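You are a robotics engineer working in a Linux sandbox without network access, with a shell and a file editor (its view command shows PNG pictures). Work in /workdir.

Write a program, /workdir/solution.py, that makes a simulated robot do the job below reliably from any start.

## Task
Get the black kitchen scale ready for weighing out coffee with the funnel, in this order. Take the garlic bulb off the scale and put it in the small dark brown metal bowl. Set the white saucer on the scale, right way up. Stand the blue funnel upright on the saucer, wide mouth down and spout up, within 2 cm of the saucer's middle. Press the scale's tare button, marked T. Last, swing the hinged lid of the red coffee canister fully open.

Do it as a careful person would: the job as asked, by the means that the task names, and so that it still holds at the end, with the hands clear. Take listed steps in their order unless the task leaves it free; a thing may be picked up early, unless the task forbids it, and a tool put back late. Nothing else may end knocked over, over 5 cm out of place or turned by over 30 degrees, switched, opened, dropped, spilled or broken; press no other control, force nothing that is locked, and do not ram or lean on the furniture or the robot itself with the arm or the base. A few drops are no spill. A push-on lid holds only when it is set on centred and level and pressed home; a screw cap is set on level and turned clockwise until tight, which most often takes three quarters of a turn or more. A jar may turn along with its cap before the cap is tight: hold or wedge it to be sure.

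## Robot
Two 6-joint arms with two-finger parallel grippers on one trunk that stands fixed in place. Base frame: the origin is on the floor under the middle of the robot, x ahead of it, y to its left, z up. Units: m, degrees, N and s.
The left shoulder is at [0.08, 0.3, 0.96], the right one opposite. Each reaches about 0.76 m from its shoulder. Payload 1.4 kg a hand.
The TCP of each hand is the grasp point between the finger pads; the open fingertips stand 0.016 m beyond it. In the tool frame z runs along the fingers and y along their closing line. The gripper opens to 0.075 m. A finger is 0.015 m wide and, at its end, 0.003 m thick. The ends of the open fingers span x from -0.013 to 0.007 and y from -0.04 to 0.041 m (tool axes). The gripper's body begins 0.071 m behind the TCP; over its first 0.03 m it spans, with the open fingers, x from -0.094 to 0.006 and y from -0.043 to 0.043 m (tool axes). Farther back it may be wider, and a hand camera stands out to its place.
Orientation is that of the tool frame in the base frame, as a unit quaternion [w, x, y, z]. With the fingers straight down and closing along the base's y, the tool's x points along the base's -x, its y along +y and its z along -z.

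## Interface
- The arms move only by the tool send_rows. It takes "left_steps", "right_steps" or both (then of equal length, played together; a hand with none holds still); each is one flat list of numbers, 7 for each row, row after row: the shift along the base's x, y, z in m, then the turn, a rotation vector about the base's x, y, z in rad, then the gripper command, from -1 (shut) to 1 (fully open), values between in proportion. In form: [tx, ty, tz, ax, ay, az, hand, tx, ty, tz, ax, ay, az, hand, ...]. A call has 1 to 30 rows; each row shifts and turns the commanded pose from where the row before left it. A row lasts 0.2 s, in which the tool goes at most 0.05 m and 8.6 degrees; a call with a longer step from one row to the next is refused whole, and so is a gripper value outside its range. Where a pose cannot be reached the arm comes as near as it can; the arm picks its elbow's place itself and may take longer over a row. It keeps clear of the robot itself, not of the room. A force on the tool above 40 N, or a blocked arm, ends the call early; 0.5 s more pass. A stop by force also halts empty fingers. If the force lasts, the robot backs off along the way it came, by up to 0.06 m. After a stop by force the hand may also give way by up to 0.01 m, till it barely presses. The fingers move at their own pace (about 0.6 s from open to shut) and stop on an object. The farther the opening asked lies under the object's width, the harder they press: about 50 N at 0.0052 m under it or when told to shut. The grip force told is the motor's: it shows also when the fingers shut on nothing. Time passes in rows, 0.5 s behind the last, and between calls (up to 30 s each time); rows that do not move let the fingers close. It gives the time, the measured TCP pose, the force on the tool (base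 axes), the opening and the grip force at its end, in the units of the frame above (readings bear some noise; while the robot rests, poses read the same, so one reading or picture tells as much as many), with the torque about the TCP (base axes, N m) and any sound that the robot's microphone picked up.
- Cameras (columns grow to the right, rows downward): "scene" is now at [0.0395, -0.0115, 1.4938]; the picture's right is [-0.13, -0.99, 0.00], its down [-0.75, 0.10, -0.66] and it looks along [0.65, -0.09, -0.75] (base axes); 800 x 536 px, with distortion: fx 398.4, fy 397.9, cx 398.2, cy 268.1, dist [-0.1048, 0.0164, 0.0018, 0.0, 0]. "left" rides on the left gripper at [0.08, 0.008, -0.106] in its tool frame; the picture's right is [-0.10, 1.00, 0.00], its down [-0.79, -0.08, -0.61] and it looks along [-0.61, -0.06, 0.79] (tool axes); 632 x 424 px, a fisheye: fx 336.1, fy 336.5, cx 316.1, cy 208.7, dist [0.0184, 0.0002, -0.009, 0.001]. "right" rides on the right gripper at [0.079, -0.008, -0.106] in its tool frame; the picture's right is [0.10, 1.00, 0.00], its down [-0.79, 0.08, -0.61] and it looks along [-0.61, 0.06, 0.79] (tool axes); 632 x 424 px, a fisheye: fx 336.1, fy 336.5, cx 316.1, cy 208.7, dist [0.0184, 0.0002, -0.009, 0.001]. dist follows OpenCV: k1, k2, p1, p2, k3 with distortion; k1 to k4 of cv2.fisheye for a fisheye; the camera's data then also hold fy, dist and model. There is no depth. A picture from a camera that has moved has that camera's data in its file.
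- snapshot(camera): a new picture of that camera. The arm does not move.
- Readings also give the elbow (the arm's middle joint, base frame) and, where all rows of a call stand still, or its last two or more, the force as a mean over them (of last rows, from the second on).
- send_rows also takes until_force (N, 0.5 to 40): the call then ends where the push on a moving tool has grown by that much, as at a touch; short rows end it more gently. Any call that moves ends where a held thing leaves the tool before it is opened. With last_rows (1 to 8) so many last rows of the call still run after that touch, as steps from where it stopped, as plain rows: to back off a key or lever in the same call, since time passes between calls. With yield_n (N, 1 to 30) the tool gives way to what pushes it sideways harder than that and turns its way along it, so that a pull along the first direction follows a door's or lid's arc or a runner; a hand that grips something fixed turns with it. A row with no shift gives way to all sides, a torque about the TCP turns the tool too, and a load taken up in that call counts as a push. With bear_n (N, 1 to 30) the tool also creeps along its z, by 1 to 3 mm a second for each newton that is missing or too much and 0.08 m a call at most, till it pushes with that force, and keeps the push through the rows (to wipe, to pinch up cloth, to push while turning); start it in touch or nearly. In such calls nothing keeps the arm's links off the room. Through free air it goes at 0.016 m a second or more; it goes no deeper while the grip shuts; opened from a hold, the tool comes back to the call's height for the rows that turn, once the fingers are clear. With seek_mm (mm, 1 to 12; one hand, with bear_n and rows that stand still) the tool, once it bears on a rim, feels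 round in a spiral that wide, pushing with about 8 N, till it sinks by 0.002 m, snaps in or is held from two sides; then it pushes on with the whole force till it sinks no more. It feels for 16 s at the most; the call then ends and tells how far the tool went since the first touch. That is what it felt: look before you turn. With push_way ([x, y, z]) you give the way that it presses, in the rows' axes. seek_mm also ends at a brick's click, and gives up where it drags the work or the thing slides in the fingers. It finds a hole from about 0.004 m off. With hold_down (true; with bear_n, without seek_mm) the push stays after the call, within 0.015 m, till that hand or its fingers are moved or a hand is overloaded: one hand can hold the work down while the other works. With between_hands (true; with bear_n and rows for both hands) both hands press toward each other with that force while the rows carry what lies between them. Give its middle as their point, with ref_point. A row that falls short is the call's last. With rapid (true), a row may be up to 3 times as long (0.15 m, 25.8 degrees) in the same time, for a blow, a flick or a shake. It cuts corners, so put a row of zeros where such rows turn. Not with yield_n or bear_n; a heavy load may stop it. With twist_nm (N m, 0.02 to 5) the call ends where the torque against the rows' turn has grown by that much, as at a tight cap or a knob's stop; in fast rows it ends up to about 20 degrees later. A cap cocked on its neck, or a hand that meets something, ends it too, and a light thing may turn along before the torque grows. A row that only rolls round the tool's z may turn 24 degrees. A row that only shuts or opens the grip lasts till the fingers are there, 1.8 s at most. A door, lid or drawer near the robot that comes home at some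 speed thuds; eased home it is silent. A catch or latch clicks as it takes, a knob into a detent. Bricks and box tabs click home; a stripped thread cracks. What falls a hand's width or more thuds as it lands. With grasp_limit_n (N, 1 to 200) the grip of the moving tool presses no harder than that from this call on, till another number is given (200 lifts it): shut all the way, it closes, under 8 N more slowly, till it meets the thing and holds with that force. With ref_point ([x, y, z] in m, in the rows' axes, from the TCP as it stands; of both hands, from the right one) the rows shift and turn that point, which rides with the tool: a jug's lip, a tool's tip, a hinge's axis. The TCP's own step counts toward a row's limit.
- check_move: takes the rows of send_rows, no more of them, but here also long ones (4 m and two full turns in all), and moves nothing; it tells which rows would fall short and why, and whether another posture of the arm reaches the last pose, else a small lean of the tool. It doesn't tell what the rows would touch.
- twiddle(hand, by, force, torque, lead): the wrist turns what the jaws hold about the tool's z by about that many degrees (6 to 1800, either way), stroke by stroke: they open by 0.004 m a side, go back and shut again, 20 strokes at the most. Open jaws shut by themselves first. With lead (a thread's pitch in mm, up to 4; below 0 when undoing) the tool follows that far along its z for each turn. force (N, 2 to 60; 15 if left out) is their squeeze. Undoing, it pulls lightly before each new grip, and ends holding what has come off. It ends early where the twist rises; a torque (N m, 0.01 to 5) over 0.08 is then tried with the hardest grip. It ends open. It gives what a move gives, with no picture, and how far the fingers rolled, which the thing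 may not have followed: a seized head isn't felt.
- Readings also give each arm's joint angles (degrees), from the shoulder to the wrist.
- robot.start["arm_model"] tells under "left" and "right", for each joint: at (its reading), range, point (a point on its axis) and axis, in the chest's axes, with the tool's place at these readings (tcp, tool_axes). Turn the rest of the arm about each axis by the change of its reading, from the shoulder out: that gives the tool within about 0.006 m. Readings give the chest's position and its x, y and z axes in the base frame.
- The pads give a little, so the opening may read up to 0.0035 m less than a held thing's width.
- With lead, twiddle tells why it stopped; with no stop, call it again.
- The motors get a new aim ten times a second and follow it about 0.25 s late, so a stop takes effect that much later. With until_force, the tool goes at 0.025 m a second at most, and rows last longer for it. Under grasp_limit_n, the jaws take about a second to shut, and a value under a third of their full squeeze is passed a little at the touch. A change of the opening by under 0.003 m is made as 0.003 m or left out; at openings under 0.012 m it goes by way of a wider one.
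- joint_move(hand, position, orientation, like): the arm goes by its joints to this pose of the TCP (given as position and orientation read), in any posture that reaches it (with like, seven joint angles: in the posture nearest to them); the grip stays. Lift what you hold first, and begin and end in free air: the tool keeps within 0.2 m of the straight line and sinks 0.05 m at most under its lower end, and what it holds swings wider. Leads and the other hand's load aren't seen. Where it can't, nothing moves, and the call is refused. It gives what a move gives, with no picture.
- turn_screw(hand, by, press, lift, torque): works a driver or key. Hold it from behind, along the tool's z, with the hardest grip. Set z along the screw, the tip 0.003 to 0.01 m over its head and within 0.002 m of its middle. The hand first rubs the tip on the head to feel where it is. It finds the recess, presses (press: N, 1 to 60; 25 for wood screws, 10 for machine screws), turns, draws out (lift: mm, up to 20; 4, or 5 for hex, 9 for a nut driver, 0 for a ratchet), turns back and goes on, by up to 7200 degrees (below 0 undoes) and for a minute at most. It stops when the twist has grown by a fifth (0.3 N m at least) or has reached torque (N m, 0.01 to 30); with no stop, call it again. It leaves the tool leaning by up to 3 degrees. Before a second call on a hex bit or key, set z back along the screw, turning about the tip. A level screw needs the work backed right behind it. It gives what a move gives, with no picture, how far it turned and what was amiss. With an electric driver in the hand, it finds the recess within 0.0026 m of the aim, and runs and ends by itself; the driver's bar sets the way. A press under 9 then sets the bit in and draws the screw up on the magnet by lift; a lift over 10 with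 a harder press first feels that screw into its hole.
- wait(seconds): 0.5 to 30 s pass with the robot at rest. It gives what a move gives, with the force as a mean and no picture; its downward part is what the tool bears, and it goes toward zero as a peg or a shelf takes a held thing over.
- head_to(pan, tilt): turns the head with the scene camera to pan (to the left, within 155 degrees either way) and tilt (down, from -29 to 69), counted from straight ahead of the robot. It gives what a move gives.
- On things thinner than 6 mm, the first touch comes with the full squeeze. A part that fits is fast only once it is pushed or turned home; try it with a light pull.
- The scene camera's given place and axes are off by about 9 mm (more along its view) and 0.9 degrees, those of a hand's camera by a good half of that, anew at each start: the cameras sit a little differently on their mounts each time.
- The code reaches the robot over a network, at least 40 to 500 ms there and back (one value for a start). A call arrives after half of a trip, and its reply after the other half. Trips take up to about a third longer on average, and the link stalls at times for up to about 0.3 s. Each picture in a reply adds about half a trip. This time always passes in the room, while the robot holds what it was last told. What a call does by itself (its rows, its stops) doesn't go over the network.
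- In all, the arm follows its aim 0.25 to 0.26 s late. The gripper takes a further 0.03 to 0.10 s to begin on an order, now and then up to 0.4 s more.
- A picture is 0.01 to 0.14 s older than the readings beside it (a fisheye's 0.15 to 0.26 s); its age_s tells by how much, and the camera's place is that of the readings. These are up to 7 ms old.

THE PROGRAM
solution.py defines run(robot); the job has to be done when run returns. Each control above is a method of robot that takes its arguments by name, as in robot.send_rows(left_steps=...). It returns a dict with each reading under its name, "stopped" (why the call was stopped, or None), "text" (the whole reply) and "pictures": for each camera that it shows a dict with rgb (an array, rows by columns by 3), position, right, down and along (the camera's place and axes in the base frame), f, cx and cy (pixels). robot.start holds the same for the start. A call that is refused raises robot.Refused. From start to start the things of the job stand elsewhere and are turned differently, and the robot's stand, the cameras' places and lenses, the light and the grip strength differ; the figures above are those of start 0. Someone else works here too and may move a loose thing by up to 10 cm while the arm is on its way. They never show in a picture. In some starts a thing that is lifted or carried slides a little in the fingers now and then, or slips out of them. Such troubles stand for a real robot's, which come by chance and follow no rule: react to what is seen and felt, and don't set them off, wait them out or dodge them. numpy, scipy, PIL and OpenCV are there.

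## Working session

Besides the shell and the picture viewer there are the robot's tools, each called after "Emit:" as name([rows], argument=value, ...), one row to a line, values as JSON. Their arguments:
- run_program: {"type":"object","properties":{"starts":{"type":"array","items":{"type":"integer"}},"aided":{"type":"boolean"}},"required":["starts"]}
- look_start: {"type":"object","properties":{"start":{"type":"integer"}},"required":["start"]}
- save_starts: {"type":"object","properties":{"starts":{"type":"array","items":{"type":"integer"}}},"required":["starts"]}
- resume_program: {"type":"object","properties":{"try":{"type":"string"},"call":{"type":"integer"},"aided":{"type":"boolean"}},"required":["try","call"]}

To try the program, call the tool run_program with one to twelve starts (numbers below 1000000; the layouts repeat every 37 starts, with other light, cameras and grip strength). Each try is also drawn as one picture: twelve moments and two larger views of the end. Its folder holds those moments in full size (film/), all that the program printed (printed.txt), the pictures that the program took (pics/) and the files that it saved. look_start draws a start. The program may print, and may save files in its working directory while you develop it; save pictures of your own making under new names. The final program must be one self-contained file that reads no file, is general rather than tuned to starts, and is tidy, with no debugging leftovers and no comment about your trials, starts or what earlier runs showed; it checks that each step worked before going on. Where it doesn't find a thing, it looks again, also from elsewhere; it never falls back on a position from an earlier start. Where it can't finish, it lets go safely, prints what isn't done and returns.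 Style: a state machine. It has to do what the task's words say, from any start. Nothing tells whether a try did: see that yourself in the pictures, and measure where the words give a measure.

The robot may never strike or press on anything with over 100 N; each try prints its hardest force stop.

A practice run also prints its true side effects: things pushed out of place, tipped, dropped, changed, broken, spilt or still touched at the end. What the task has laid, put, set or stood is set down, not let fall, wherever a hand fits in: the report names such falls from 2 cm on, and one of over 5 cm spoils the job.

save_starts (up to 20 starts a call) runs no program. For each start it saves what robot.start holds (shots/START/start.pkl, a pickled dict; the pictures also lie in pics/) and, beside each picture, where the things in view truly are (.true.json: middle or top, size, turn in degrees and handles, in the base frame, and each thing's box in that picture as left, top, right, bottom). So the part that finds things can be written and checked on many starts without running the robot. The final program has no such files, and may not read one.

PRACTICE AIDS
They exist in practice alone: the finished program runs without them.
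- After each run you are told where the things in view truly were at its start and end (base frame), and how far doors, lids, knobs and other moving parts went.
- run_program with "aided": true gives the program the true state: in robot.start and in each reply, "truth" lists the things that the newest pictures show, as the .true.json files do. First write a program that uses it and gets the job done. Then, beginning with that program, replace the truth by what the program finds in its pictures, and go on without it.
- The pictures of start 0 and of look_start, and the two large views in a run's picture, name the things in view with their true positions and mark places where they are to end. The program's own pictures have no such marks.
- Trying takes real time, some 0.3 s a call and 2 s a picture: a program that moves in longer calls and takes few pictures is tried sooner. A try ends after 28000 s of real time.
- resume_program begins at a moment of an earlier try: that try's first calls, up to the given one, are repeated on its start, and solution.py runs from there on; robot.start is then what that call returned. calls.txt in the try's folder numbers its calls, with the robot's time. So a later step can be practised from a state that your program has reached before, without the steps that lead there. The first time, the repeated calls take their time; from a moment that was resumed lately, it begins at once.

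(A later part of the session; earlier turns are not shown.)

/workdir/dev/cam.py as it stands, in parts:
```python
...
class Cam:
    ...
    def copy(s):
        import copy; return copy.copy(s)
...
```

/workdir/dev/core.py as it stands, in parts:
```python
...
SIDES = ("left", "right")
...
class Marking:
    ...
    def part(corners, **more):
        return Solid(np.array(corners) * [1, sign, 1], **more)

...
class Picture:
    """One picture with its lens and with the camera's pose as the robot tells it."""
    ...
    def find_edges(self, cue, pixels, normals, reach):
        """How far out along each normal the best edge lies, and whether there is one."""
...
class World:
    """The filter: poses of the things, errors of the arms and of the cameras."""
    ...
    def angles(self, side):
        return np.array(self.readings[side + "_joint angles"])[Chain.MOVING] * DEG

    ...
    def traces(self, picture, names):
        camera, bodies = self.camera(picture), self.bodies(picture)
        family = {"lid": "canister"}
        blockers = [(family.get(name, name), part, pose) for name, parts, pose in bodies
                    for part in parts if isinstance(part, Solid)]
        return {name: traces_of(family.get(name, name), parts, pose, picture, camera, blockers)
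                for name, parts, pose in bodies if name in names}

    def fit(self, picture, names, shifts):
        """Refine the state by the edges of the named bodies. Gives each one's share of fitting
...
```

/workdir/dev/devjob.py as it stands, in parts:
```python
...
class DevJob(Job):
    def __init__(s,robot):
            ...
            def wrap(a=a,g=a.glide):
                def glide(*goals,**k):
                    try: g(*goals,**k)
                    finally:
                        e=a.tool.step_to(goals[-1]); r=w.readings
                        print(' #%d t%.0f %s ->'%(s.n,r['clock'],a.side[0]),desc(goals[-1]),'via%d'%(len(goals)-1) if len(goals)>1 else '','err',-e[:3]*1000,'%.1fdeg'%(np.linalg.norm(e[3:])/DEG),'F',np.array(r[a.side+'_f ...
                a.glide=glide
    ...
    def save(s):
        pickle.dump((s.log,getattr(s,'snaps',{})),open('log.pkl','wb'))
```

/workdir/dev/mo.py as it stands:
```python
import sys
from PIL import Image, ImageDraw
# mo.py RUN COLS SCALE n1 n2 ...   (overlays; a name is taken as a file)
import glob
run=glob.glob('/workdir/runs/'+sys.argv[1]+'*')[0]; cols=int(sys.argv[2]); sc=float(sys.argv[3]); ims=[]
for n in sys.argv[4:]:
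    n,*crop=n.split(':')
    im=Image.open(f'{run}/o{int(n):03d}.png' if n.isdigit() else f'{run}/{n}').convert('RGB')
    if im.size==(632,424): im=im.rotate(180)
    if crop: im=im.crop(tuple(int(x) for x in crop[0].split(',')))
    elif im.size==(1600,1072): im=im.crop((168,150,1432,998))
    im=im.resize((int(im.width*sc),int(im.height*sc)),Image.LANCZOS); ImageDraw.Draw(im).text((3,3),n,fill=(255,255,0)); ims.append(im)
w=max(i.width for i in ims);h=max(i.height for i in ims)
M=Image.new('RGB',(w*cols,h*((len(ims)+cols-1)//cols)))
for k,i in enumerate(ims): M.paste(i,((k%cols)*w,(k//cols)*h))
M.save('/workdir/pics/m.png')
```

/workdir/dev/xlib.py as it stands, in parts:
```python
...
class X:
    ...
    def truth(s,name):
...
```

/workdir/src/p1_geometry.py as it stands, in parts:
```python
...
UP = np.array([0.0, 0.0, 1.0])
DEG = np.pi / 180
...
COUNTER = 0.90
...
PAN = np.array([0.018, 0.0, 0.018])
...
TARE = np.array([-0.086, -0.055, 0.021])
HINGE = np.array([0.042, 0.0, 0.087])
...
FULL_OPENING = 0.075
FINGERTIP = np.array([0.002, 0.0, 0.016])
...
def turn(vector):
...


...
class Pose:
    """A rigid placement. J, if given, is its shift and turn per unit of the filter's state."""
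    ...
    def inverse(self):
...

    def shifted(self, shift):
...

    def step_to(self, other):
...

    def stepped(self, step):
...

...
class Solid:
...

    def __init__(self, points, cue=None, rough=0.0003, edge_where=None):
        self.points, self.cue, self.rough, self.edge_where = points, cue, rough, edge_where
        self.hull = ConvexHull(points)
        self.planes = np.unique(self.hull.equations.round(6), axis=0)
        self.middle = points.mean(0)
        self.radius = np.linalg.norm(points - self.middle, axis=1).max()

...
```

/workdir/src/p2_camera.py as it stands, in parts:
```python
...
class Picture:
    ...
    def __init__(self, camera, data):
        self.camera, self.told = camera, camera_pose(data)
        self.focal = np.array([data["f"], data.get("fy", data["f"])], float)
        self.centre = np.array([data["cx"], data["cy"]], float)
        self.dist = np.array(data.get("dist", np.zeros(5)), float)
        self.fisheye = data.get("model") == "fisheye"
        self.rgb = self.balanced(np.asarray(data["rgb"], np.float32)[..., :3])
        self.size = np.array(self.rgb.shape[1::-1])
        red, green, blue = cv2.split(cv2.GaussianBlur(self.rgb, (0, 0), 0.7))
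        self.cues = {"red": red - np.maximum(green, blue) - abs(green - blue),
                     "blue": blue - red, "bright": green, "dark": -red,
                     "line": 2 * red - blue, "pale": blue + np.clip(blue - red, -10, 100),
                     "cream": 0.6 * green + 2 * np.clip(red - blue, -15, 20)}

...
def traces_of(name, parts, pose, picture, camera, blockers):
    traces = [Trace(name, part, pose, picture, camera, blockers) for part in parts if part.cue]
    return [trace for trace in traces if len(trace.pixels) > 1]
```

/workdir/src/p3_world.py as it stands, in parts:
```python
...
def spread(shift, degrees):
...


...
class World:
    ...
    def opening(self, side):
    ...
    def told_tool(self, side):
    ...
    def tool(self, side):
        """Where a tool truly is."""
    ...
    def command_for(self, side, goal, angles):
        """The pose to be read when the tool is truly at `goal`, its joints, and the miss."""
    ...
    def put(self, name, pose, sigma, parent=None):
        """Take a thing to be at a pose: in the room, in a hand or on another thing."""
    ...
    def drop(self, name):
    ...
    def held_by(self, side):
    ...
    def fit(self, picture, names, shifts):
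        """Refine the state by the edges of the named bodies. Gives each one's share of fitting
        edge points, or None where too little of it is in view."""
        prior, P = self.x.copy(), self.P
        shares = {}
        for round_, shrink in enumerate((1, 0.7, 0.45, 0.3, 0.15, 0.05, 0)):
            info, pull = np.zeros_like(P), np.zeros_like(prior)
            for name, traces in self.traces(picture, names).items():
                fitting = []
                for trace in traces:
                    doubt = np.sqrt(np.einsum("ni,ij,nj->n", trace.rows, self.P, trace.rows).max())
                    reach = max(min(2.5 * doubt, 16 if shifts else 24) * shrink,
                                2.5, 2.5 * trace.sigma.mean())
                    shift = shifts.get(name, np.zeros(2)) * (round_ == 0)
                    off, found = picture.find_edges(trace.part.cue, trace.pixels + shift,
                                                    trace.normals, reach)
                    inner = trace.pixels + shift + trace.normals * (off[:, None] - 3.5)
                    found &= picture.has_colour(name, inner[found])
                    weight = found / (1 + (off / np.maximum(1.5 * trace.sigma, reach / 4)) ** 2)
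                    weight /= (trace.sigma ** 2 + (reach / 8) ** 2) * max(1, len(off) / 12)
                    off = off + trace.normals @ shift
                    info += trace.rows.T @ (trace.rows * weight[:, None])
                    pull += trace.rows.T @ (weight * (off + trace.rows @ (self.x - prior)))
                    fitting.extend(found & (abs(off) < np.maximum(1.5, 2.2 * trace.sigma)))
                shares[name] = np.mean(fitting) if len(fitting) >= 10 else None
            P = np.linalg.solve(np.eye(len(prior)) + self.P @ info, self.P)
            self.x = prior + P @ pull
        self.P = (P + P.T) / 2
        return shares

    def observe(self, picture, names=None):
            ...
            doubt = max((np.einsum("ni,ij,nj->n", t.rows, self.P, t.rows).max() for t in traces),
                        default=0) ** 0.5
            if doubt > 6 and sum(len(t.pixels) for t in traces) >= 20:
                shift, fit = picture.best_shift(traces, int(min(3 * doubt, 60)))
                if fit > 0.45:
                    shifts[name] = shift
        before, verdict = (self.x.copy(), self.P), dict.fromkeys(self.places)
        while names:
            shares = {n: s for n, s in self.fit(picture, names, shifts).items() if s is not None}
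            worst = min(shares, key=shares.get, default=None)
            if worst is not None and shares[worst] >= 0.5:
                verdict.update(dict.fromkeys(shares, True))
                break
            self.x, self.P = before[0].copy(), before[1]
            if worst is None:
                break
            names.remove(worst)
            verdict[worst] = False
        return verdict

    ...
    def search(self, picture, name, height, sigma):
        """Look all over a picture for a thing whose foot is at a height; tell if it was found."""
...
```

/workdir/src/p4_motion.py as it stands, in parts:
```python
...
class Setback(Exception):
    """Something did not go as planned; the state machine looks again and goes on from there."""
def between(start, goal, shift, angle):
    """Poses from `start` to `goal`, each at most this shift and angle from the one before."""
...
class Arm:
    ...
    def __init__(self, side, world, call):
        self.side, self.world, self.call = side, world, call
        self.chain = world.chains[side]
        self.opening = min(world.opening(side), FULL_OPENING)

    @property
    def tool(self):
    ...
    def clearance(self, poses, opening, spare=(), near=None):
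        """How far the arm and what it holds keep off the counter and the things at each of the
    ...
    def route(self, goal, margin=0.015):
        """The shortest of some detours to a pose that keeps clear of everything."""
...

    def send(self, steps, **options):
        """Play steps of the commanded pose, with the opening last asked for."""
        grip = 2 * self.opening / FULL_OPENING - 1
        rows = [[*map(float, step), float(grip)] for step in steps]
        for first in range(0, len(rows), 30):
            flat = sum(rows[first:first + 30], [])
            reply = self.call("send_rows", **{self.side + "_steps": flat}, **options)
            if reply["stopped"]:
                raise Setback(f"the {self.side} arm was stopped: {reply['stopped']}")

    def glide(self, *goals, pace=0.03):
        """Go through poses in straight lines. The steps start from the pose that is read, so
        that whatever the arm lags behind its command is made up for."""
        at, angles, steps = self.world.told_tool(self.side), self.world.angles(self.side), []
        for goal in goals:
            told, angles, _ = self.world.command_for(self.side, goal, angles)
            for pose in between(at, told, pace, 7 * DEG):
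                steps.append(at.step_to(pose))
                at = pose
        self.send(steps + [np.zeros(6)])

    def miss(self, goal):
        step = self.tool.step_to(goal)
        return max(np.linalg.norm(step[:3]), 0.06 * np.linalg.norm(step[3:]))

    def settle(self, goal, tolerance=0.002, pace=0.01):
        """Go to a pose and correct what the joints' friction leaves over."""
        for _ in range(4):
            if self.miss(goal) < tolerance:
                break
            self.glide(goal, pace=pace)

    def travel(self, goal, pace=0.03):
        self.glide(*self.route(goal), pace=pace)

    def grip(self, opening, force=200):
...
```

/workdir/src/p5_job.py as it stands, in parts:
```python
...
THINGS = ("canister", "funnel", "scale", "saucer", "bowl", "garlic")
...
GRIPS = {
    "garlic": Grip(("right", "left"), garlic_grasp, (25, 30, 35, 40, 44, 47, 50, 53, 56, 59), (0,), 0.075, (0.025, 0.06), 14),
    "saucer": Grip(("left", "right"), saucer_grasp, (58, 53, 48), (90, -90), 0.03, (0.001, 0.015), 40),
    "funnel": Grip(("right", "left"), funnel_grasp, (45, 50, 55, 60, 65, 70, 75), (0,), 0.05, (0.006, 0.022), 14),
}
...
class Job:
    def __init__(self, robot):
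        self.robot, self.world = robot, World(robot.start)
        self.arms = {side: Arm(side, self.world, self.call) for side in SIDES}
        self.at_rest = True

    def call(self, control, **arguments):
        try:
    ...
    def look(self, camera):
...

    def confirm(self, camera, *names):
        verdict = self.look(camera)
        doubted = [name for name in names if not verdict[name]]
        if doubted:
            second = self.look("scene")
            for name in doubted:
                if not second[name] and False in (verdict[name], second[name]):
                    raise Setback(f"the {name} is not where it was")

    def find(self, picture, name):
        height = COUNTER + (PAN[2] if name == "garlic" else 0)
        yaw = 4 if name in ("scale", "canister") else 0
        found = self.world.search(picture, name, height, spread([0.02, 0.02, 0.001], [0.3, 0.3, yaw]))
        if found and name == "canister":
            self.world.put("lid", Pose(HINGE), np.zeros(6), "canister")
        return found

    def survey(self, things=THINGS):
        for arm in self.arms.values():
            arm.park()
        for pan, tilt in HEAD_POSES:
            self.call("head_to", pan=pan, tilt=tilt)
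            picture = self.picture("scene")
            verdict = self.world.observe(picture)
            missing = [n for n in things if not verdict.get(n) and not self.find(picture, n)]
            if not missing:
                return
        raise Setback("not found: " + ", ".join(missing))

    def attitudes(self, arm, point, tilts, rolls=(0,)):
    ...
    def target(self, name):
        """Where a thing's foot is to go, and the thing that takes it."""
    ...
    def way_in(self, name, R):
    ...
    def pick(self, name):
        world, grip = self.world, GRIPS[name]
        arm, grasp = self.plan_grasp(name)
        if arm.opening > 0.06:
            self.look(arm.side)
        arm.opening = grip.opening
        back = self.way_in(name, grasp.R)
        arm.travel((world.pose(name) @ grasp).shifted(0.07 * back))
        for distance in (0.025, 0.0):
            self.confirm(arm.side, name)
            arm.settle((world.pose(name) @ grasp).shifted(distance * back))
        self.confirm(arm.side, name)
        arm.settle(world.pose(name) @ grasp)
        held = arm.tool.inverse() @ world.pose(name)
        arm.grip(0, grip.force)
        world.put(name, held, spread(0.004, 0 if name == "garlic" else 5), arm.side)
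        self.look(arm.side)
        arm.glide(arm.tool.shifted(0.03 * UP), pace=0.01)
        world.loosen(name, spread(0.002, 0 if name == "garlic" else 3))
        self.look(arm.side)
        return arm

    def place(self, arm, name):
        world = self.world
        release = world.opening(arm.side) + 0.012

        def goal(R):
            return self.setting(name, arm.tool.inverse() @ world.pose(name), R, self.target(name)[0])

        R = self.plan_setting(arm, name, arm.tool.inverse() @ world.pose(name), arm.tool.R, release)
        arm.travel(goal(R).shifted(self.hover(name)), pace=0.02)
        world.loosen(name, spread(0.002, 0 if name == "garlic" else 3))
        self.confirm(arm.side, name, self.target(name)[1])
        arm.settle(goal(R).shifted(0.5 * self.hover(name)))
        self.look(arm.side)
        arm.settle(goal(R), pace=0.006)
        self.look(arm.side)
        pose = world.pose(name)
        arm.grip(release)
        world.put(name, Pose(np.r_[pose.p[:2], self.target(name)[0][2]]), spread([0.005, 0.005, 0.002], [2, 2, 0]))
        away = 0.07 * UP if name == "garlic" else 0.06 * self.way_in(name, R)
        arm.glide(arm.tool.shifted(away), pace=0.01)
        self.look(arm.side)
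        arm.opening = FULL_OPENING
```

Emit:
run_program(starts=[1], aided=true)

```text
start 1: the program ran to its end; ended at 209 s after 114 calls; force stops 0; side effects: funnel is still touched; picture: runs/009_start1/film.png
truly, at the start (base frame, m): garlic middle [0.638, -0.026, 0.936], turned 109.0 degrees; copper bowl middle [0.505, -0.315, 0.93], turned -76.0 degrees; saucer middle [0.48, 0.245, 0.911], turned -112.0 degrees; kitchen scale pan top [0.598, 0.0, 0.918], turned -90.0 degrees; funnel middle [0.674, -0.181, 0.962], turned -90.0 degrees; kitchen scale tare button middle [0.494, -0.055, 0.919], slid to -0.0 (shut 0.0, open 0.002); coffee canister lid middle [0.658, 0.2, 0.989], turned to -0.0 degrees (shut 0.0, open 105.0); silicone pot grip middle [0.35, -0.542, 1.051], turned -90.0 degrees; front right gas knob middle [0.56, 0.55, 0.919], turned to 0.0 degrees (shut 0.0, open 180.0); coffee canister middle [0.66, 0.2, 0.942], turned -90.0 degrees; silicone pot grip middle [0.35, -0.626, 1.051], turned -90.0 degrees; matches box middle [0.68, -0.34, 0.915], turned -90.0 degrees; utensil unit top drawer middle [0.644, -0.215, 0.719], slid to 0.0 (shut 0.0, open 0.43); back right gas knob middle [0.56, 0.613, 0.919], turned to 0.0 degrees (shut 0.0, open 180.0); kitchen scale middle [0.58, 0.0, 0.909], turned -90.0 degrees; oven function knob middle [0.391, -0.577, 1.18], turned to 0.0 degrees (shut 0.0, open 120.0)
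truly, at the end (base frame, m): garlic middle [0.712, -0.076, 0.918], turned 111.0 degrees; copper bowl middle [0.505, -0.315, 0.93], turned -76.0 degrees; saucer middle [0.557, 0.029, 0.929], turned -149.0 degrees; kitchen scale pan top [0.597, 0.001, 0.918], turned -90.0 degrees; funnel middle [0.212, -0.303, 1.012], turned -102.0 degrees; kitchen scale tare button middle [0.493, -0.054, 0.919], slid to -0.0 (shut 0.0, open 0.002); coffee canister lid middle [0.658, 0.2, 0.989], turned to -0.0 degrees (shut 0.0, open 105.0); silicone pot grip middle [0.35, -0.542, 1.051], turned -90.0 degrees; silicone pot grip middle [0.35, -0.626, 1.051], turned -90.0 degrees; oven function knob middle [0.391, -0.577, 1.18], turned to 0.0 degrees (shut 0.0, open 120.0); front right gas knob middle [0.56, 0.55, 0.919], turned to 0.0 degrees (shut 0.0, open 180.0)
truly, parts that move: kitchen scale tare button slides from 0 (shut) to 2 (open) mm: -0 at the start, -0 to -0 on the way, -0 at the end; coffee canister lid turns from 0 (shut) to 105 (open) degrees: -0 at the start, -0 to -0 on the way, -0 at the end; front right gas knob turns from 0 (shut) to 180 (open) degrees: 0 at the start, 0 to 0 on the way, 0 at the end; utensil unit top drawer slides from 0 (shut) to 430 (open) mm: 0 at the start, 0 to 0 on the way, 0 at the end; back right gas knob turns from 0 (shut) to 180 (open) degrees: 0 at the start, 0 to 0 on the way, 0 at the end; oven function knob turns from 0 (shut) to 120 (open) degrees: 0 at the start, 0 to 0 on the way, 0 at the end; back middle gas knob turns from 0 (shut) to 180 (open) degrees: 0 at the start, 0 to 0 on the way, 0 at the end; kettle whistle turns from 0 (shut) to 70 (open) degrees: -0 at the start, -0 to -0 on the way, -0 at the end
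= funnel
 #71 look right  can+ lid+0 fun+(-2 9 -1) sca+ sauX(14 0 -17) bow+(-5 -0 -0) FF
 #72 t137 r -> (625 -194 1037) h11 t55 r0 via1 err [-0.8 -1.2  4. ] 0.3deg F [4. 0. 3.] w50.0
 #74 look right  can+ lid+0 fun+(-2 10 -1) sca+(0 0 -0) sauX(14 1 -17) bow? 
 #75 t142 r -> (661 -188 1011) h11 t55 r0  err [-2.4 -0.1 -0.7] 0.5deg F [-6. -2. -2.] w50.0
 #76 t143 r -> (661 -188 1011) h11 t55 r0  err [ 0.6  0.5 -0.7] 0.3deg F [-9. -2. -2.] w50.0
 #78 look right  can+ lid?0 fun+(-3 10 -1) sca+(0 0 -0) sauX(14 1 -17) bow? 
 #79 t148 r -> (681 -184 997) h11 t55 r0  err [1.9 1.1 2.6] 0.5deg F [-7. -2. -2.] w50.0
 #80 t149 r -> (681 -184 997) h11 t55 r0  err [ 1.1  0.2 -2.1] 0.2deg F [-7. -2. -3.] w50.0
 #81 t150 r -> (681 -184 997) h11 t55 r0  err [ 1.1 -0.  -1.8] 0.2deg F [-2.  0. -1.] w50.0
 #82 t152 r -> (681 -184 997) h11 t55 r0  err [-0.7  0.2  0.2] 0.5deg F [-5. -1. -2.] w50.0
 #84 look right  can? lid?0 fun+(-3 10 -1) sca+(0 0 -0) sauX(14 1 -17) bow? 
 #85 grip {'left_grip_width': 0.0751, 'left_gripper_force': 0.1, 'right_grip_width': 0.0169, 'right_gripper_force': 13.5}
 #87 look right  can? lid?0 fun+(-4 10 -1) sca+(0 0 -0) sauX(14 1 -17) bow? 
 #88 t162 r -> (679 -183 1027) h11 t54 r0  err [-2.2 -0.7  1. ] 0.0deg F [-4. -1. -1.] w16.9
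 #90 look right  can? lid?0 fun+(-5 8 -1)L4/0 sca+(0 0 -0) sauX(14 1 -17) bow? 
 #91 t169 r -> (578 10 1035) h31 t58 r0 via1 err [4.5 1.3 2.1] 0.4deg F [9. 6. 5.] w16.9
 #93 look right  can+(3 1 -0) lid+0 funX(-1 11 2)L0/2 sca? sau? bow? 
 #94 look scene  can+(3 1 -0) lid+0 fun+(-3 11 2)L2/2 sca+(0 0 -0) sauX(18 -6 -17) bow? 
SETBACK the saucer is not where it was
 #95 t177 r -> (230 -300 1050) h0 t22 r0 via1 err [-0.6  0.3 -3.8] 0.7deg F [ 0.  1. -1.] w16.9
 #98 look scene  can+ lid+0 funX(-44 15 35)L34/22 sca+ sau+(17 -1 -17) bow+(-5 1 0) 
 #101 look scene  can+ lid+0 sca+ sau+(16 -1 -16) bow+(-4 0 1) 
 #104 look scene  can+ lid+0 sca+ sau+(15 -0 -16) bow+(-2 -0 1) 
SETBACK not found: funnel
 #105 t194 l -> (230 300 1050) h0 t22 r0 via1 err [-2.  -2.2 -2. ] 0.7deg F [-2. -0. -4.] w75.1
 #108 look scene  can+ lid+0 sca+ sau+(15 0 -15) bow+(-2 -0 1) 
 #111 look scene  can+ lid+0 sca+ sau+(14 0 -15) bow+(-2 -1 1) 
 #114 look scene  can+ lid+0 sca+ sau+(13 0 -14) bow+(-2 -1 0) 
Traceback (most recent call last):
  File "solution.py", line 14, in run
    j.survey(things)
    ~~~~~~~~^^^^^^^^
  File "/workdir/dev/core.py", line 932, in survey
    raise Setback("not found: " + ", ".join(missing))
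core.Setback: not found: funnel
```

```bash
cd /workdir; head -62 runs/009_start1/printed.txt | cut -c1-170; grep -n -i -E "left the|slip|sound|thud" runs/009_start1/calls.txt | head
```

```text
 #1 t2 l -> (230 300 1050) h0 t22 r0 via1 err [3.3 1.1 1.9] 0.6deg F [ 2. -1.  2.] w75.1
 #2 t5 r -> (230 -300 1050) h0 t22 r0 via1 err [ 0.1  0.7 -0.3] 0.5deg F [2. 0. 3.] w75.1
 #5 look scene  
== garlic
 #6 look right  can+ lid+0 fun+(2 -2 -0) sca+ sau+(4 -11 0) bow+(-0 -11 -0) gar? FF
 #7 t20 r -> (591 -62 986) h24 t47 r0 via1 err [ 0.8 -3.5  4.6] 0.8deg F [2. 0. 1.] w75.1
 #9 look right  can+(3 1 -0) lid+0 fun+(-0 9 -0) sca+(0 0 -0) sau+(1 -0 0) bow? gar+(1 -1 1) FF
 #10 t24 r -> (619 -47 955) h24 t47 r0  err [-0.8  0.3 -0.7] 0.7deg F [-7. -3. -3.] w75.1
 #12 look right  can+(3 0 -0) lid+0 fun+(-0 9 -0) sca+(0 0 -0) sau? bow? garX(1 -1 1) FF
 #13 look scene  can+(3 0 -0) lid+0 fun? sca+(0 0 -0) sau+(1 1 0) bowX(-2 -1 -0) gar? 
SETBACK the garlic is not where it was
 #14 t34 r -> (230 -300 1050) h0 t22 r0 via1 err [ 2.6 -0.1 -2.5] 0.7deg F [1. 1. 1.] w75.1
 #17 look scene  can+ lid+0 fun+(-1 9 -0) sca+ sau+(2 1 0) bow+(-2 -1 -0) gar+(2 -2 1) 
== garlic
 #18 look right  can+ lid+0 fun+(-1 9 -0) sca+ sau+(2 1 0) bow+(-3 -0 -0) gar? FF
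 #19 t44 r -> (589 -60 983) h24 t50 r0 via1 err [-3.2 -4.4  1. ] 0.8deg F [-7. -3. -1.] w75.1
 #21 look right  can+(3 0 -0) lid+0 fun+(-1 9 -0) sca+(0 0 -0) sau+(2 1 0) bow? gar+(1 -1 1) FF
 #22 t49 r -> (620 -46 955) h24 t50 r0  err [-0.1  4.1  1.5] 0.6deg F [-5. -3. -1.] w75.1
 #23 t50 r -> (620 -46 955) h24 t50 r0  err [1.  2.1 0.4] 0.4deg F [-5. -3. -1.] w75.1
 #24 t51 r -> (620 -46 955) h24 t50 r0  err [ 0.6  0.1 -2.7] 0.1deg F [-9. -2. -2.] w75.1
 #25 t52 r -> (620 -46 955) h24 t50 r0  err [-0.6  0.7 -3.1] 0.3deg F [-7. -4. -1.] w75.1
 #27 look right  can+(3 0 -0) lid+0 fun+(-1 9 -0) sca? sau? bow? garX(1 -1 1) FF
 #28 look scene  can+(3 0 -0) lid+0 fun? sca+(0 0 -0) sau+(2 1 -0) bow? gar? 
SETBACK the garlic is not where it was
 #29 t61 r -> (230 -300 1050) h0 t22 r0 via1 err [ 0.9 -1.8 -0.1] 0.8deg F [1. 1. 0.] w75.1
 #32 look scene  can+ lid+0 fun+(-1 9 -0) sca+ sau+(2 1 -0) bow+(-3 -0 -0) 
== saucer
 #33 look left  can+ lid+0 fun+(-1 9 -0) sca+ sau+(3 2 -0) bow+(-3 -0 0) FF
 #34 t71 l -> (365 269 951) h-14 t58 r90 via1 err [-1.5 -0.3  1. ] 0.6deg F [ 0. -2.  0.] w30.6
 #36 look left  can+(3 0 -0) lid+0 fun+(-1 9 -0) sca+(0 0 -0) sau+(2 1 -0) bow? 
 #37 t76 l -> (406 258 936) h-14 t58 r90  err [-3.9 -0.1 -5.2] 1.1deg F [-3.  0.  0.] w30.6
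 #38 t77 l -> (406 258 936) h-14 t58 r90  err [ 0.2 -0.7 -0.2] 0.3deg F [-3.  0. -0.] w30.6
 #40 look left  can+(3 0 -0) lid+0 fun+(-1 9 -0) sca+(0 0 -0) sau+(2 1 -0) bow? 
 #41 t81 l -> (429 253 927) h-14 t58 r90  err [-0.1  1.2  0.2] 0.1deg F [-4.  0.  0.] w30.6
 #43 look left  can+(3 0 -0) lid+0 fun+(-1 9 -0) sca+(0 0 -0) sau+(2 1 -0) bow? 
 #44 grip {'left_grip_width': 0.0032, 'left_gripper_force': 35.8, 'right_grip_width': 0.0751, 'right_gripper_force': 0.0}
 #46 look left  can+(3 0 -0) lid+0 fun+(-1 9 -0) sca+(0 0 -0) sau+(-2 8 6)L2/4 bow? 
 #47 t91 l -> (428 254 952) h-14 t57 r90  err [ -3.1  -0.2 -10.2] 1.7deg F [ 2. -0. -3.] w3.2
 #49 look left  can+(2 0 -0) lid+0 fun+(-1 9 -0) sca+(0 0 -0) sau+(-0 3 8)L4/4 bow? 
 #50 t98 l -> (558 35 956) h-44 t58 r85 via1 err [2.6 4.4 7.2] 1.7deg F [-4.  2. -1.] w3.4
 #52 look left  can? lid?0 fun+(-1 9 -0) sca+(0 0 -0) sau+(0 2 1) bow? 
 #53 t102 l -> (557 36 946) h-44 t58 r85  err [ 6.5 -2.6 14.9] 2.1deg F [0. 0. 2.] w3.4
 #54 t103 l -> (557 36 946) h-44 t58 r85  err [ 5.2 -2.6 12.2] 2.8deg F [1. 1. 3.] w3.4
 #55 t105 l -> (557 36 946) h-44 t58 r85  err [ 4.5 -3.  11.5] 2.6deg F [-1.  2.  3.] w3.4
 #56 t106 l -> (557 36 946) h-44 t58 r85  err [ 4.  -2.9 10.5] 2.3deg F [-0.  0.  2.] w3.4
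 #58 look left  can? lid?0 fun+(-1 9 -0) sca+(0 0 -0) sau+(-0 2 6)L3/4 bowX(-3 -1 -0) 
 #59 t111 l -> (557 35 936) h-44 t58 r85  err [ 1.  -1.6  1.4] 0.3deg F [-0.  1.  4.] w3.4
 #60 t112 l -> (557 35 936) h-44 t58 r85  err [ 1.  -1.2  1.1] 0.5deg F [ 1. -2.  5.] w3.4
 #62 look left  can? lid?0 fun+(-1 9 -0) sca? sau+(-1 3 1) bow+(-3 -1 0) 
 #63 grip {'left_grip_width': 0.0151, 'left_gripper_force': 0.1, 'right_grip_width': 0.0751, 'right_gripper_force': 0.0}
 #64 t118 l -> (517 73 958) h-43 t58 r86  err [ -4.7  -2.2 -19.1] 2.5deg F [ 5. -3. -1.] w15.5
 #66 look left  can? lid?0 fun+(-2 9 -0) sca+(0 0 -0) sau+(16 -21 -2)L1/2 bow+(-5 -0 0) 
 #67 t126 l -> (230 300 1050) h0 t22 r0 via1 err [-10.1   8.8 -22.9] 4.7deg F [-1.  1. -3.] w75.1
 #70 look scene  can+ lid+0 fun+(-2 9 -0) sca+ sauX(17 -23 -3) bow+(-5 -0 0) 
== funnel
 #71 look right  can+ lid+0 fun+(-2 9 -1) sca+ sauX(14 0 -17) bow+(-5 -0 -0) FF
 #72 t137 r -> (625 -194 1037) h11 t55 r0 via1 err [-0.8 -1.2  4. ] 0.3deg F [4. 0. 3.] w50.0
 #74 look right  can+ lid+0 fun+(-2 10 -1) sca+(0 0 -0) sauX(14 1 -17) bow? 
 #75 t142 r -> (661 -188 1011) h11 t55 r0  err [-2.4 -0.1 -0.7] 0.5deg F [-6. -2. -2.] w50.0
 #76 t143 r -> (661 -188 1011) h11 t55 r0  err [ 0.6  0.5 -0.7] 0.3deg F [-9. -2. -2.] w50.0
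 #78 look right  can+ lid?0 fun+(-3 10 -1) sca+(0 0 -0) sauX(14 1 -17) bow? 
 #79 t148 r -> (681 -184 997) h11 t55 r0  err [1.9 1.1 2.6] 0.5deg F [-7. -2. -2.] w50.0
```

```bash
cd /workdir; python3 dev/mo.py 009 3 0.55 9:200,150,1100,848 12:200,150,1100,848 27:200,150,1100,848 43:100,150,1000,848 49:100,150,1000,848 93:200,150,1100,848
```

```text
(no output)
```

View /workdir/pics/m.png

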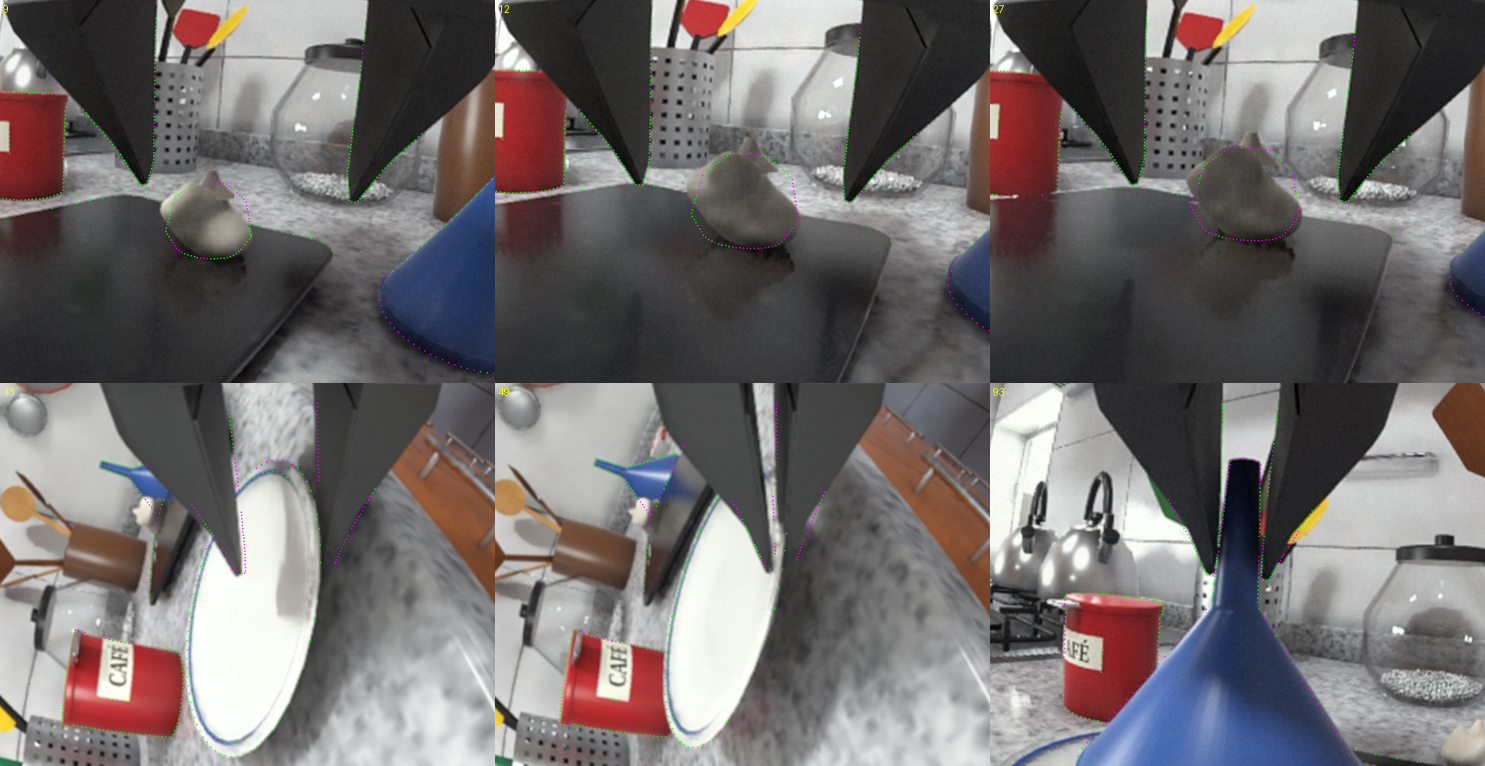

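```bash
cd /workdir/dev; cat > rp.py <<'EOF'
import pickle,glob,sys,copy
from core import *
from viz import *
np.set_printoptions(precision=2,suppress=True,linewidth=170)
class Run:
    def __init__(s,run):
        s.dir=glob.glob('/workdir/runs/'+run+'*')[0]; s.log,s.snaps=pickle.load(open(s.dir+'/log.pkl','rb'))
    def pic(s,n):
        c,a,r=s.log[n]; return Picture(a['camera'],r['pictures'][a['camera']])
    def at(s,n):
        w=World(s.log[0][2]); x,P,pl,r=s.snaps[n]; w.x,w.P,w.places,w.readings=x.copy(),P.copy(),dict(pl),r
        w.pictured_at={k:w.angles(k) for k in SIDES}
        return w,s.pic(n)
def detail(w,pic,name):
    for t in w.traces(pic,{name})[name]:
        off,found=pic.find_edges(t.part.cue,t.pixels,t.normals,5)
        print(' ',t.part.cue,len(off),'sig',t.sigma.mean().round(2),' '.join('%.1f'%o if f else '-' for o,f in zip(off[::2],found[::2])))
EOF
cat > t16.py <<'EOF'
from rp import *
r=Run('009')
for n in (84,87,90,93):
    w,pic=r.at(n); print(n,w.fit(pic,{'funnel'},{})); detail(w,pic,'funnel')
w,pic=r.at(13); print(w.fit(pic,{'bowl'},{})); detail(w,pic,'bowl')
EOF
python3 t16.py
```

```text
84 {'funnel': np.float64(0.7155172413793104)}
  blue 39 sig 0.83 1.3 1.9 -0.1 -0.1 0.1 -0.3 -0.4 -0.3 -0.3 -0.2 -0.4 -0.2 0.0 0.4 -0.3 0.1 0.6 0.3 0.6 -
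  blue 77 sig 0.88 -0.1 -0.1 -0.0 0.1 0.1 0.2 0.2 -0.7 -0.7 -0.4 -0.0 -0.4 - - - - - - - - -3.0 -1.4 -0.4 1.9 5.0 3.5 2.5 1.8 0.7 -0.6 -0.7 -0.5 -0.5 -0.9 -0.6 -0.5 -0.3 -0.2 -0.3
87 {'funnel': np.float64(0.5175438596491229)}
  blue 40 sig 0.82 0.1 1.5 0.9 0.0 0.3 -0.1 -0.4 -0.3 -0.4 -0.0 -0.5 -0.4 -0.2 -0.0 -0.1 -0.1 0.4 - 0.7 -
  blue 74 sig 0.87 0.3 0.0 -0.1 0.0 -0.2 - - - - - - - - - - - - - - - 4.5 -2.4 -0.2 2.9 - - - - - - - - -0.9 -0.8 -0.2 -0.3 0.0
90 {'funnel': np.float64(0.6517857142857143)}
  blue 41 sig 0.83 0.4 2.4 1.2 0.1 -0.1 -0.0 -0.2 0.1 -0.3 -0.5 -0.4 -0.1 -0.4 -0.3 -0.1 0.1 0.5 0.4 0.1 0.3 2.4
  blue 71 sig 0.85 0.1 0.3 0.2 0.6 0.1 -0.6 - - - - -1.0 - - - - - - -0.2 -0.4 - - - - 0.2 0.9 0.6 - - -1.4 -1.3 - -0.5 -0.0 0.1 0.2 0.4
93 {'funnel': np.float64(0.43119266055045874)}
  blue 40 sig 0.83 1.0 0.9 4.2 -0.1 -0.1 -0.0 0.2 0.5 -0.1 -1.2 -1.8 0.7 1.5 - - - - - - -
  blue 70 sig 0.86 0.4 0.5 0.6 0.6 - - - - - - - - - - - - - - - - - - - - - 0.1 -0.9 -0.7 0.8 - - -0.3 -0.3 -0.2 -0.2
{'bowl': np.float64(0.0)}
  dark 13 sig 0.83 - - - - - - -
```

```bash
cd /workdir/src; python3 - <<'EOF'
p=open('p1_geometry.py').read()
p=p.replace('''    def __init__(self, points, cue=None, rough=0.0003, edge_where=None):
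        self.points, self.cue, self.rough, self.edge_where = points, cue, rough, edge_where
''','''    def __init__(self, points, cue=None, rough=0.0003, edge_where=None):
        self.points, self.cue, self.rough, self.edge_where = points, cue, rough, edge_where
''')
open('p1_geometry.py','w').write(p)
p=open('p2_camera.py').read()
p=p.replace('"blue": blue - red,','"blue": blue - 1.35 * red,')
p=p.replace('''    return [trace for trace in traces if len(trace.pixels) > 1]''','''    return [trace for trace in traces if len(trace.pixels) > 1 and trace.sigma.mean() < 6]''')
open('p2_camera.py','w').write(p)
p=open('p3_world.py').read()
p=p.replace('''                    fitting.extend(found & (abs(off) < np.maximum(1.5, 2.2 * trace.sigma)))
                shares[name] = np.mean(fitting) if len(fitting) >= 10 else None
''','''                    fitting.extend(found & (abs(off) < np.maximum(1.5, 2.2 * trace.sigma)))
                if len(fitting) >= 10:
                    shares[name] = (np.mean(fitting), len(fitting))
''')
p=p.replace('''        shares = {}
        for round_, shrink in enumerate((1, 0.7, 0.45, 0.3, 0.15, 0.05, 0)):
            info, pull = np.zeros_like(P), np.zeros_like(prior)
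''','''        for round_, shrink in enumerate((1, 0.7, 0.45, 0.3, 0.15, 0.05, 0)):
            info, pull, shares = np.zeros_like(P), np.zeros_like(prior), {}
''')
p=p.replace('''Gives each one's share of fitting
        edge points, or None where too little of it is in view."""''','''Gives, for those in view, the
        share of their edge points that fit and the number of these points."""''')
p=p.replace('''            shares = {n: s for n, s in self.fit(picture, names, shifts).items() if s is not None}
            worst = min(shares, key=shares.get, default=None)
            if worst is not None and shares[worst] >= 0.5:''','''            shares = self.fit(picture, names, shifts)
            worst = min(shares, key=shares.get, default=None)
            if worst is not None and shares[worst][0] >= 0.5:''')
p=p.replace("verdict[worst] = False","verdict[worst] = False if shares[worst][1] >= 18 else None")
open('p3_world.py','w').write(p)

p=open('p4_motion.py').read()
p=p.replace('''        self.opening = min(world.opening(side), FULL_OPENING)
''','''        self.opening = min(world.opening(side), FULL_OPENING)
        self.commanded = world.told_tool(side)
''')
a=p.index("    def send(self"); b=p.index("    def miss(self")
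p=p[:a]+'''    def send(self, steps, **options):
        """Play steps of the commanded pose, with the opening last asked for."""
        grip = 2 * self.opening / FULL_OPENING - 1
        for first in range(0, len(steps), 30):
            rows = steps[first:first + 30]
            flat = [float(number) for step in rows for number in (*step, grip)]
            reply = self.call("send_rows", **{self.side + "_steps": flat}, **options)
            if reply["stopped"]:
                self.commanded = self.world.told_tool(self.side)
                raise Setback(f"the {self.side} arm was stopped: {reply['stopped']}")
            for step in rows:
                self.commanded = self.commanded.stepped(step)

    def glide(self, *goals, pace=0.03, relax=False):
        """Go through poses in straight lines. The command keeps its lead over the soft arm,
        which makes up for friction and load; with `relax` it gives that lead up."""
        at = self.commanded if relax else self.world.told_tool(self.side)
        angles, steps = self.world.angles(self.side), []
        for goal in goals:
            told, angles, _ = self.world.command_for(self.side, goal, angles)
            for pose in between(at, told, pace, 7 * DEG):
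                steps.append(at.step_to(pose))
                at = pose
        self.send(steps + [np.zeros(6)])

    def lead(self):
        return self.commanded.p - self.world.told_tool(self.side).p

'''+p[b:]
p=p.replace('''            if self.miss(goal) < tolerance:
                break''','''            if self.miss(goal) < tolerance or np.linalg.norm(self.lead()) > 0.025:
                break''')
p=p.replace('''        self.glide(*self.route(goal), pace=pace)
''','''        self.glide(*self.route(goal), pace=pace, relax=not self.world.held_by(self.side))
''')
open('p4_motion.py','w').write(p)

p=open('p5_job.py').read()
a=p.index("    def confirm(self"); b=p.index("    def survey(self")
p=p[:a]+'''    def confirm(self, camera, *names):
        """Look again, and give up the move if a thing has gone from its place. Where the same
        place was doubted before and the thing was then found there, it counts as in place."""
        verdict = self.look(camera)
        unseen = [name for name in names if not verdict[name]]
        second = self.look("scene") if unseen else {}
        for name in unseen:
            place = self.world.pose(name).p
            again = np.linalg.norm(place - self.doubted.get(name, np.inf)) < 0.008
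            if not second[name] and False in (verdict[name], second[name]) and not again:
                self.doubted[name] = place
                raise Setback(f"the {name} is not where it was")

    def find(self, picture, name):
        world = self.world
        yaw = 4 if name in ("scale", "canister") else 0
        sigma = spread([0.02, 0.02, 0.001], [0.3, 0.3, yaw])
        if name in self.handled:
            sigma = spread([0.02, 0.02, 0.012], [7, 7, 0])
        if not world.search(picture, name, COUNTER + (PAN[2] if name == "garlic" else 0), sigma):
            return False
        if name == "canister":
            world.put("lid", Pose(HINGE), np.zeros(6), "canister")
        return True

'''+p[b:]
p=p.replace('''        self.at_rest = True

''','''        self.at_rest, self.doubted, self.handled = True, {}, set()

''',1)
p=p.replace('''        held = arm.tool.inverse() @ world.pose(name)
        arm.grip(0, grip.force)
''','''        held = arm.tool.inverse() @ world.pose(name)
        self.handled.add(name)
        arm.grip(0, grip.force)
''')
p=p.replace('''        pose = world.pose(name)
        arm.grip(release)
        world.put(name, Pose(np.r_[pose.p[:2], self.target(name)[0][2]]), spread([0.005, 0.005, 0.002], [2, 2, 0]))
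        away = 0.07 * UP if name == "garlic" else 0.06 * self.way_in(name, R)
        arm.glide(arm.tool.shifted(away), pace=0.01)
        self.look(arm.side)
''','''        rest = Pose(np.r_[world.pose(name).p[:2], self.target(name)[0][2]])
        clear = arm.tool
        arm.grip(release)
        world.put(name, rest, spread([0.005, 0.005, 0.002], [2, 2, 0]))
        if name != "garlic":
            arm.opening = GRIPS[name].opening
            clear = rest @ GRIPS[name].grasp(R)
            arm.glide(clear, pace=0.004, relax=True)
        away = 0.07 * UP if name == "garlic" else 0.06 * self.way_in(name, R)
        arm.glide(clear.shifted(away), pace=0.01, relax=True)
        self.look(arm.side)
''')
open('p5_job.py','w').write(p)
EOF
cd ../dev; sh build.sh; sed -i "s/'F',np.array(r\[a.side+'_ft_force'\]).round(0),/'lead',(a.lead()*1000).round(0),'F',np.array(r[a.side+'_ft_force']).round(0),/" devjob.py
cat > ../solution.py <<'EOF'
import sys; sys.path.insert(0,'/workdir/dev')
from devjob import *
def tare(j):
    w=j.world; arm=j.arms['right']; arm.opening=0
    tip=np.array([0.0067,0,0.016])
    def at(R,h): return Pose(w.pose('scale')(TARE)+h*UP-R@tip,R)
    for R in j.attitudes(arm,w.pose('scale')(TARE),(25,30,35,40,45)):
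        g=arm.clearance([at(R,.004),at(R,.03)],0)
        if g is not None and g.min()>0.003: break
    arm.travel(at(R,.03)); j.look('right'); arm.settle(at(R,.008)); j.look('right'); arm.settle(at(R,.002),pace=.004); j.look('right')
    for k in range(4):
        arm.send([np.r_[0,0,-.004,0,0,0]]*2+[np.zeros(6)]*2); print('press',j.n,(arm.tool.p-at(R,0).p)*1000,arm.lead()*1000,w.readings['right_ft_force'],w.readings['text'][-200:] if k==0 else '',[o['now'] for n,o in j.truth.items() if 'tare' in n])
        j.look('right')
    arm.glide(at(R,.04),relax=True,pace=.01); j.look('right')
def lid(j):
    w=j.world; arm=j.arms['left']; arm.opening=0
    def at(R,phi,rho,off=0.005): return Pose(w.pose('canister')(HINGE+turn([0,phi*DEG,0])@[-rho,0,-off])-R@FINGERTIP,R)
    for R in j.attitudes(arm,w.pose('canister')(HINGE),(82,77,72),(90,-90)):
        g=arm.clearance([at(R,-5,.088),at(R,60,.07),at(R,105,.068)],0,['lid'])
        if g is not None and g.min()>0.002: break
    arm.travel(at(R,-5,.14)); j.look('left'); arm.settle(at(R,-5,.105)); j.look('left'); arm.settle(at(R,-5,.089)); j.look('left')
    for way in ([(5,.089),(15,.089)],[(25,.089),(35,.086),(45,.078)],[(55,.072),(65,.068),(75,.068)],[(85,.068),(92,.068)],[(100,.068)],[(105,.068)]):
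        arm.glide(*[at(R,*p) for p in way],pace=.006)
        w.put('lid',Pose(HINGE,turn([0,way[-1][0]*DEG,0])),spread(0,[0,8,0]),'canister'); j.look('left'); print('  lid true',[o['now'] for n,o in j.truth.items() if 'canister lid' in n])
    arm.glide(arm.tool.shifted([-.06,0,0]),relax=True,pace=.01); j.look('left')
def run(robot):
    j=DevJob(robot); w=j.world
    try:
        things=list(THINGS)
        for name in ('garlic','saucer','funnel'):
            for k in range(2):
                try:
                    j.survey(things); print('==',name)
                    arm=j.pick(name); j.place(arm,name); break
                except Setback as e: print('SETBACK',e)
            if name=='garlic': things.remove(name); w.drop(name)
        j.survey(things); print('== tare'); tare(j); j.survey(things); print('== lid'); lid(j); j.survey(things)
    except Exception: traceback.print_exc(file=sys.stdout)
    j.save(); print('.\n'*900)
EOF
```

```text
(no output)
```

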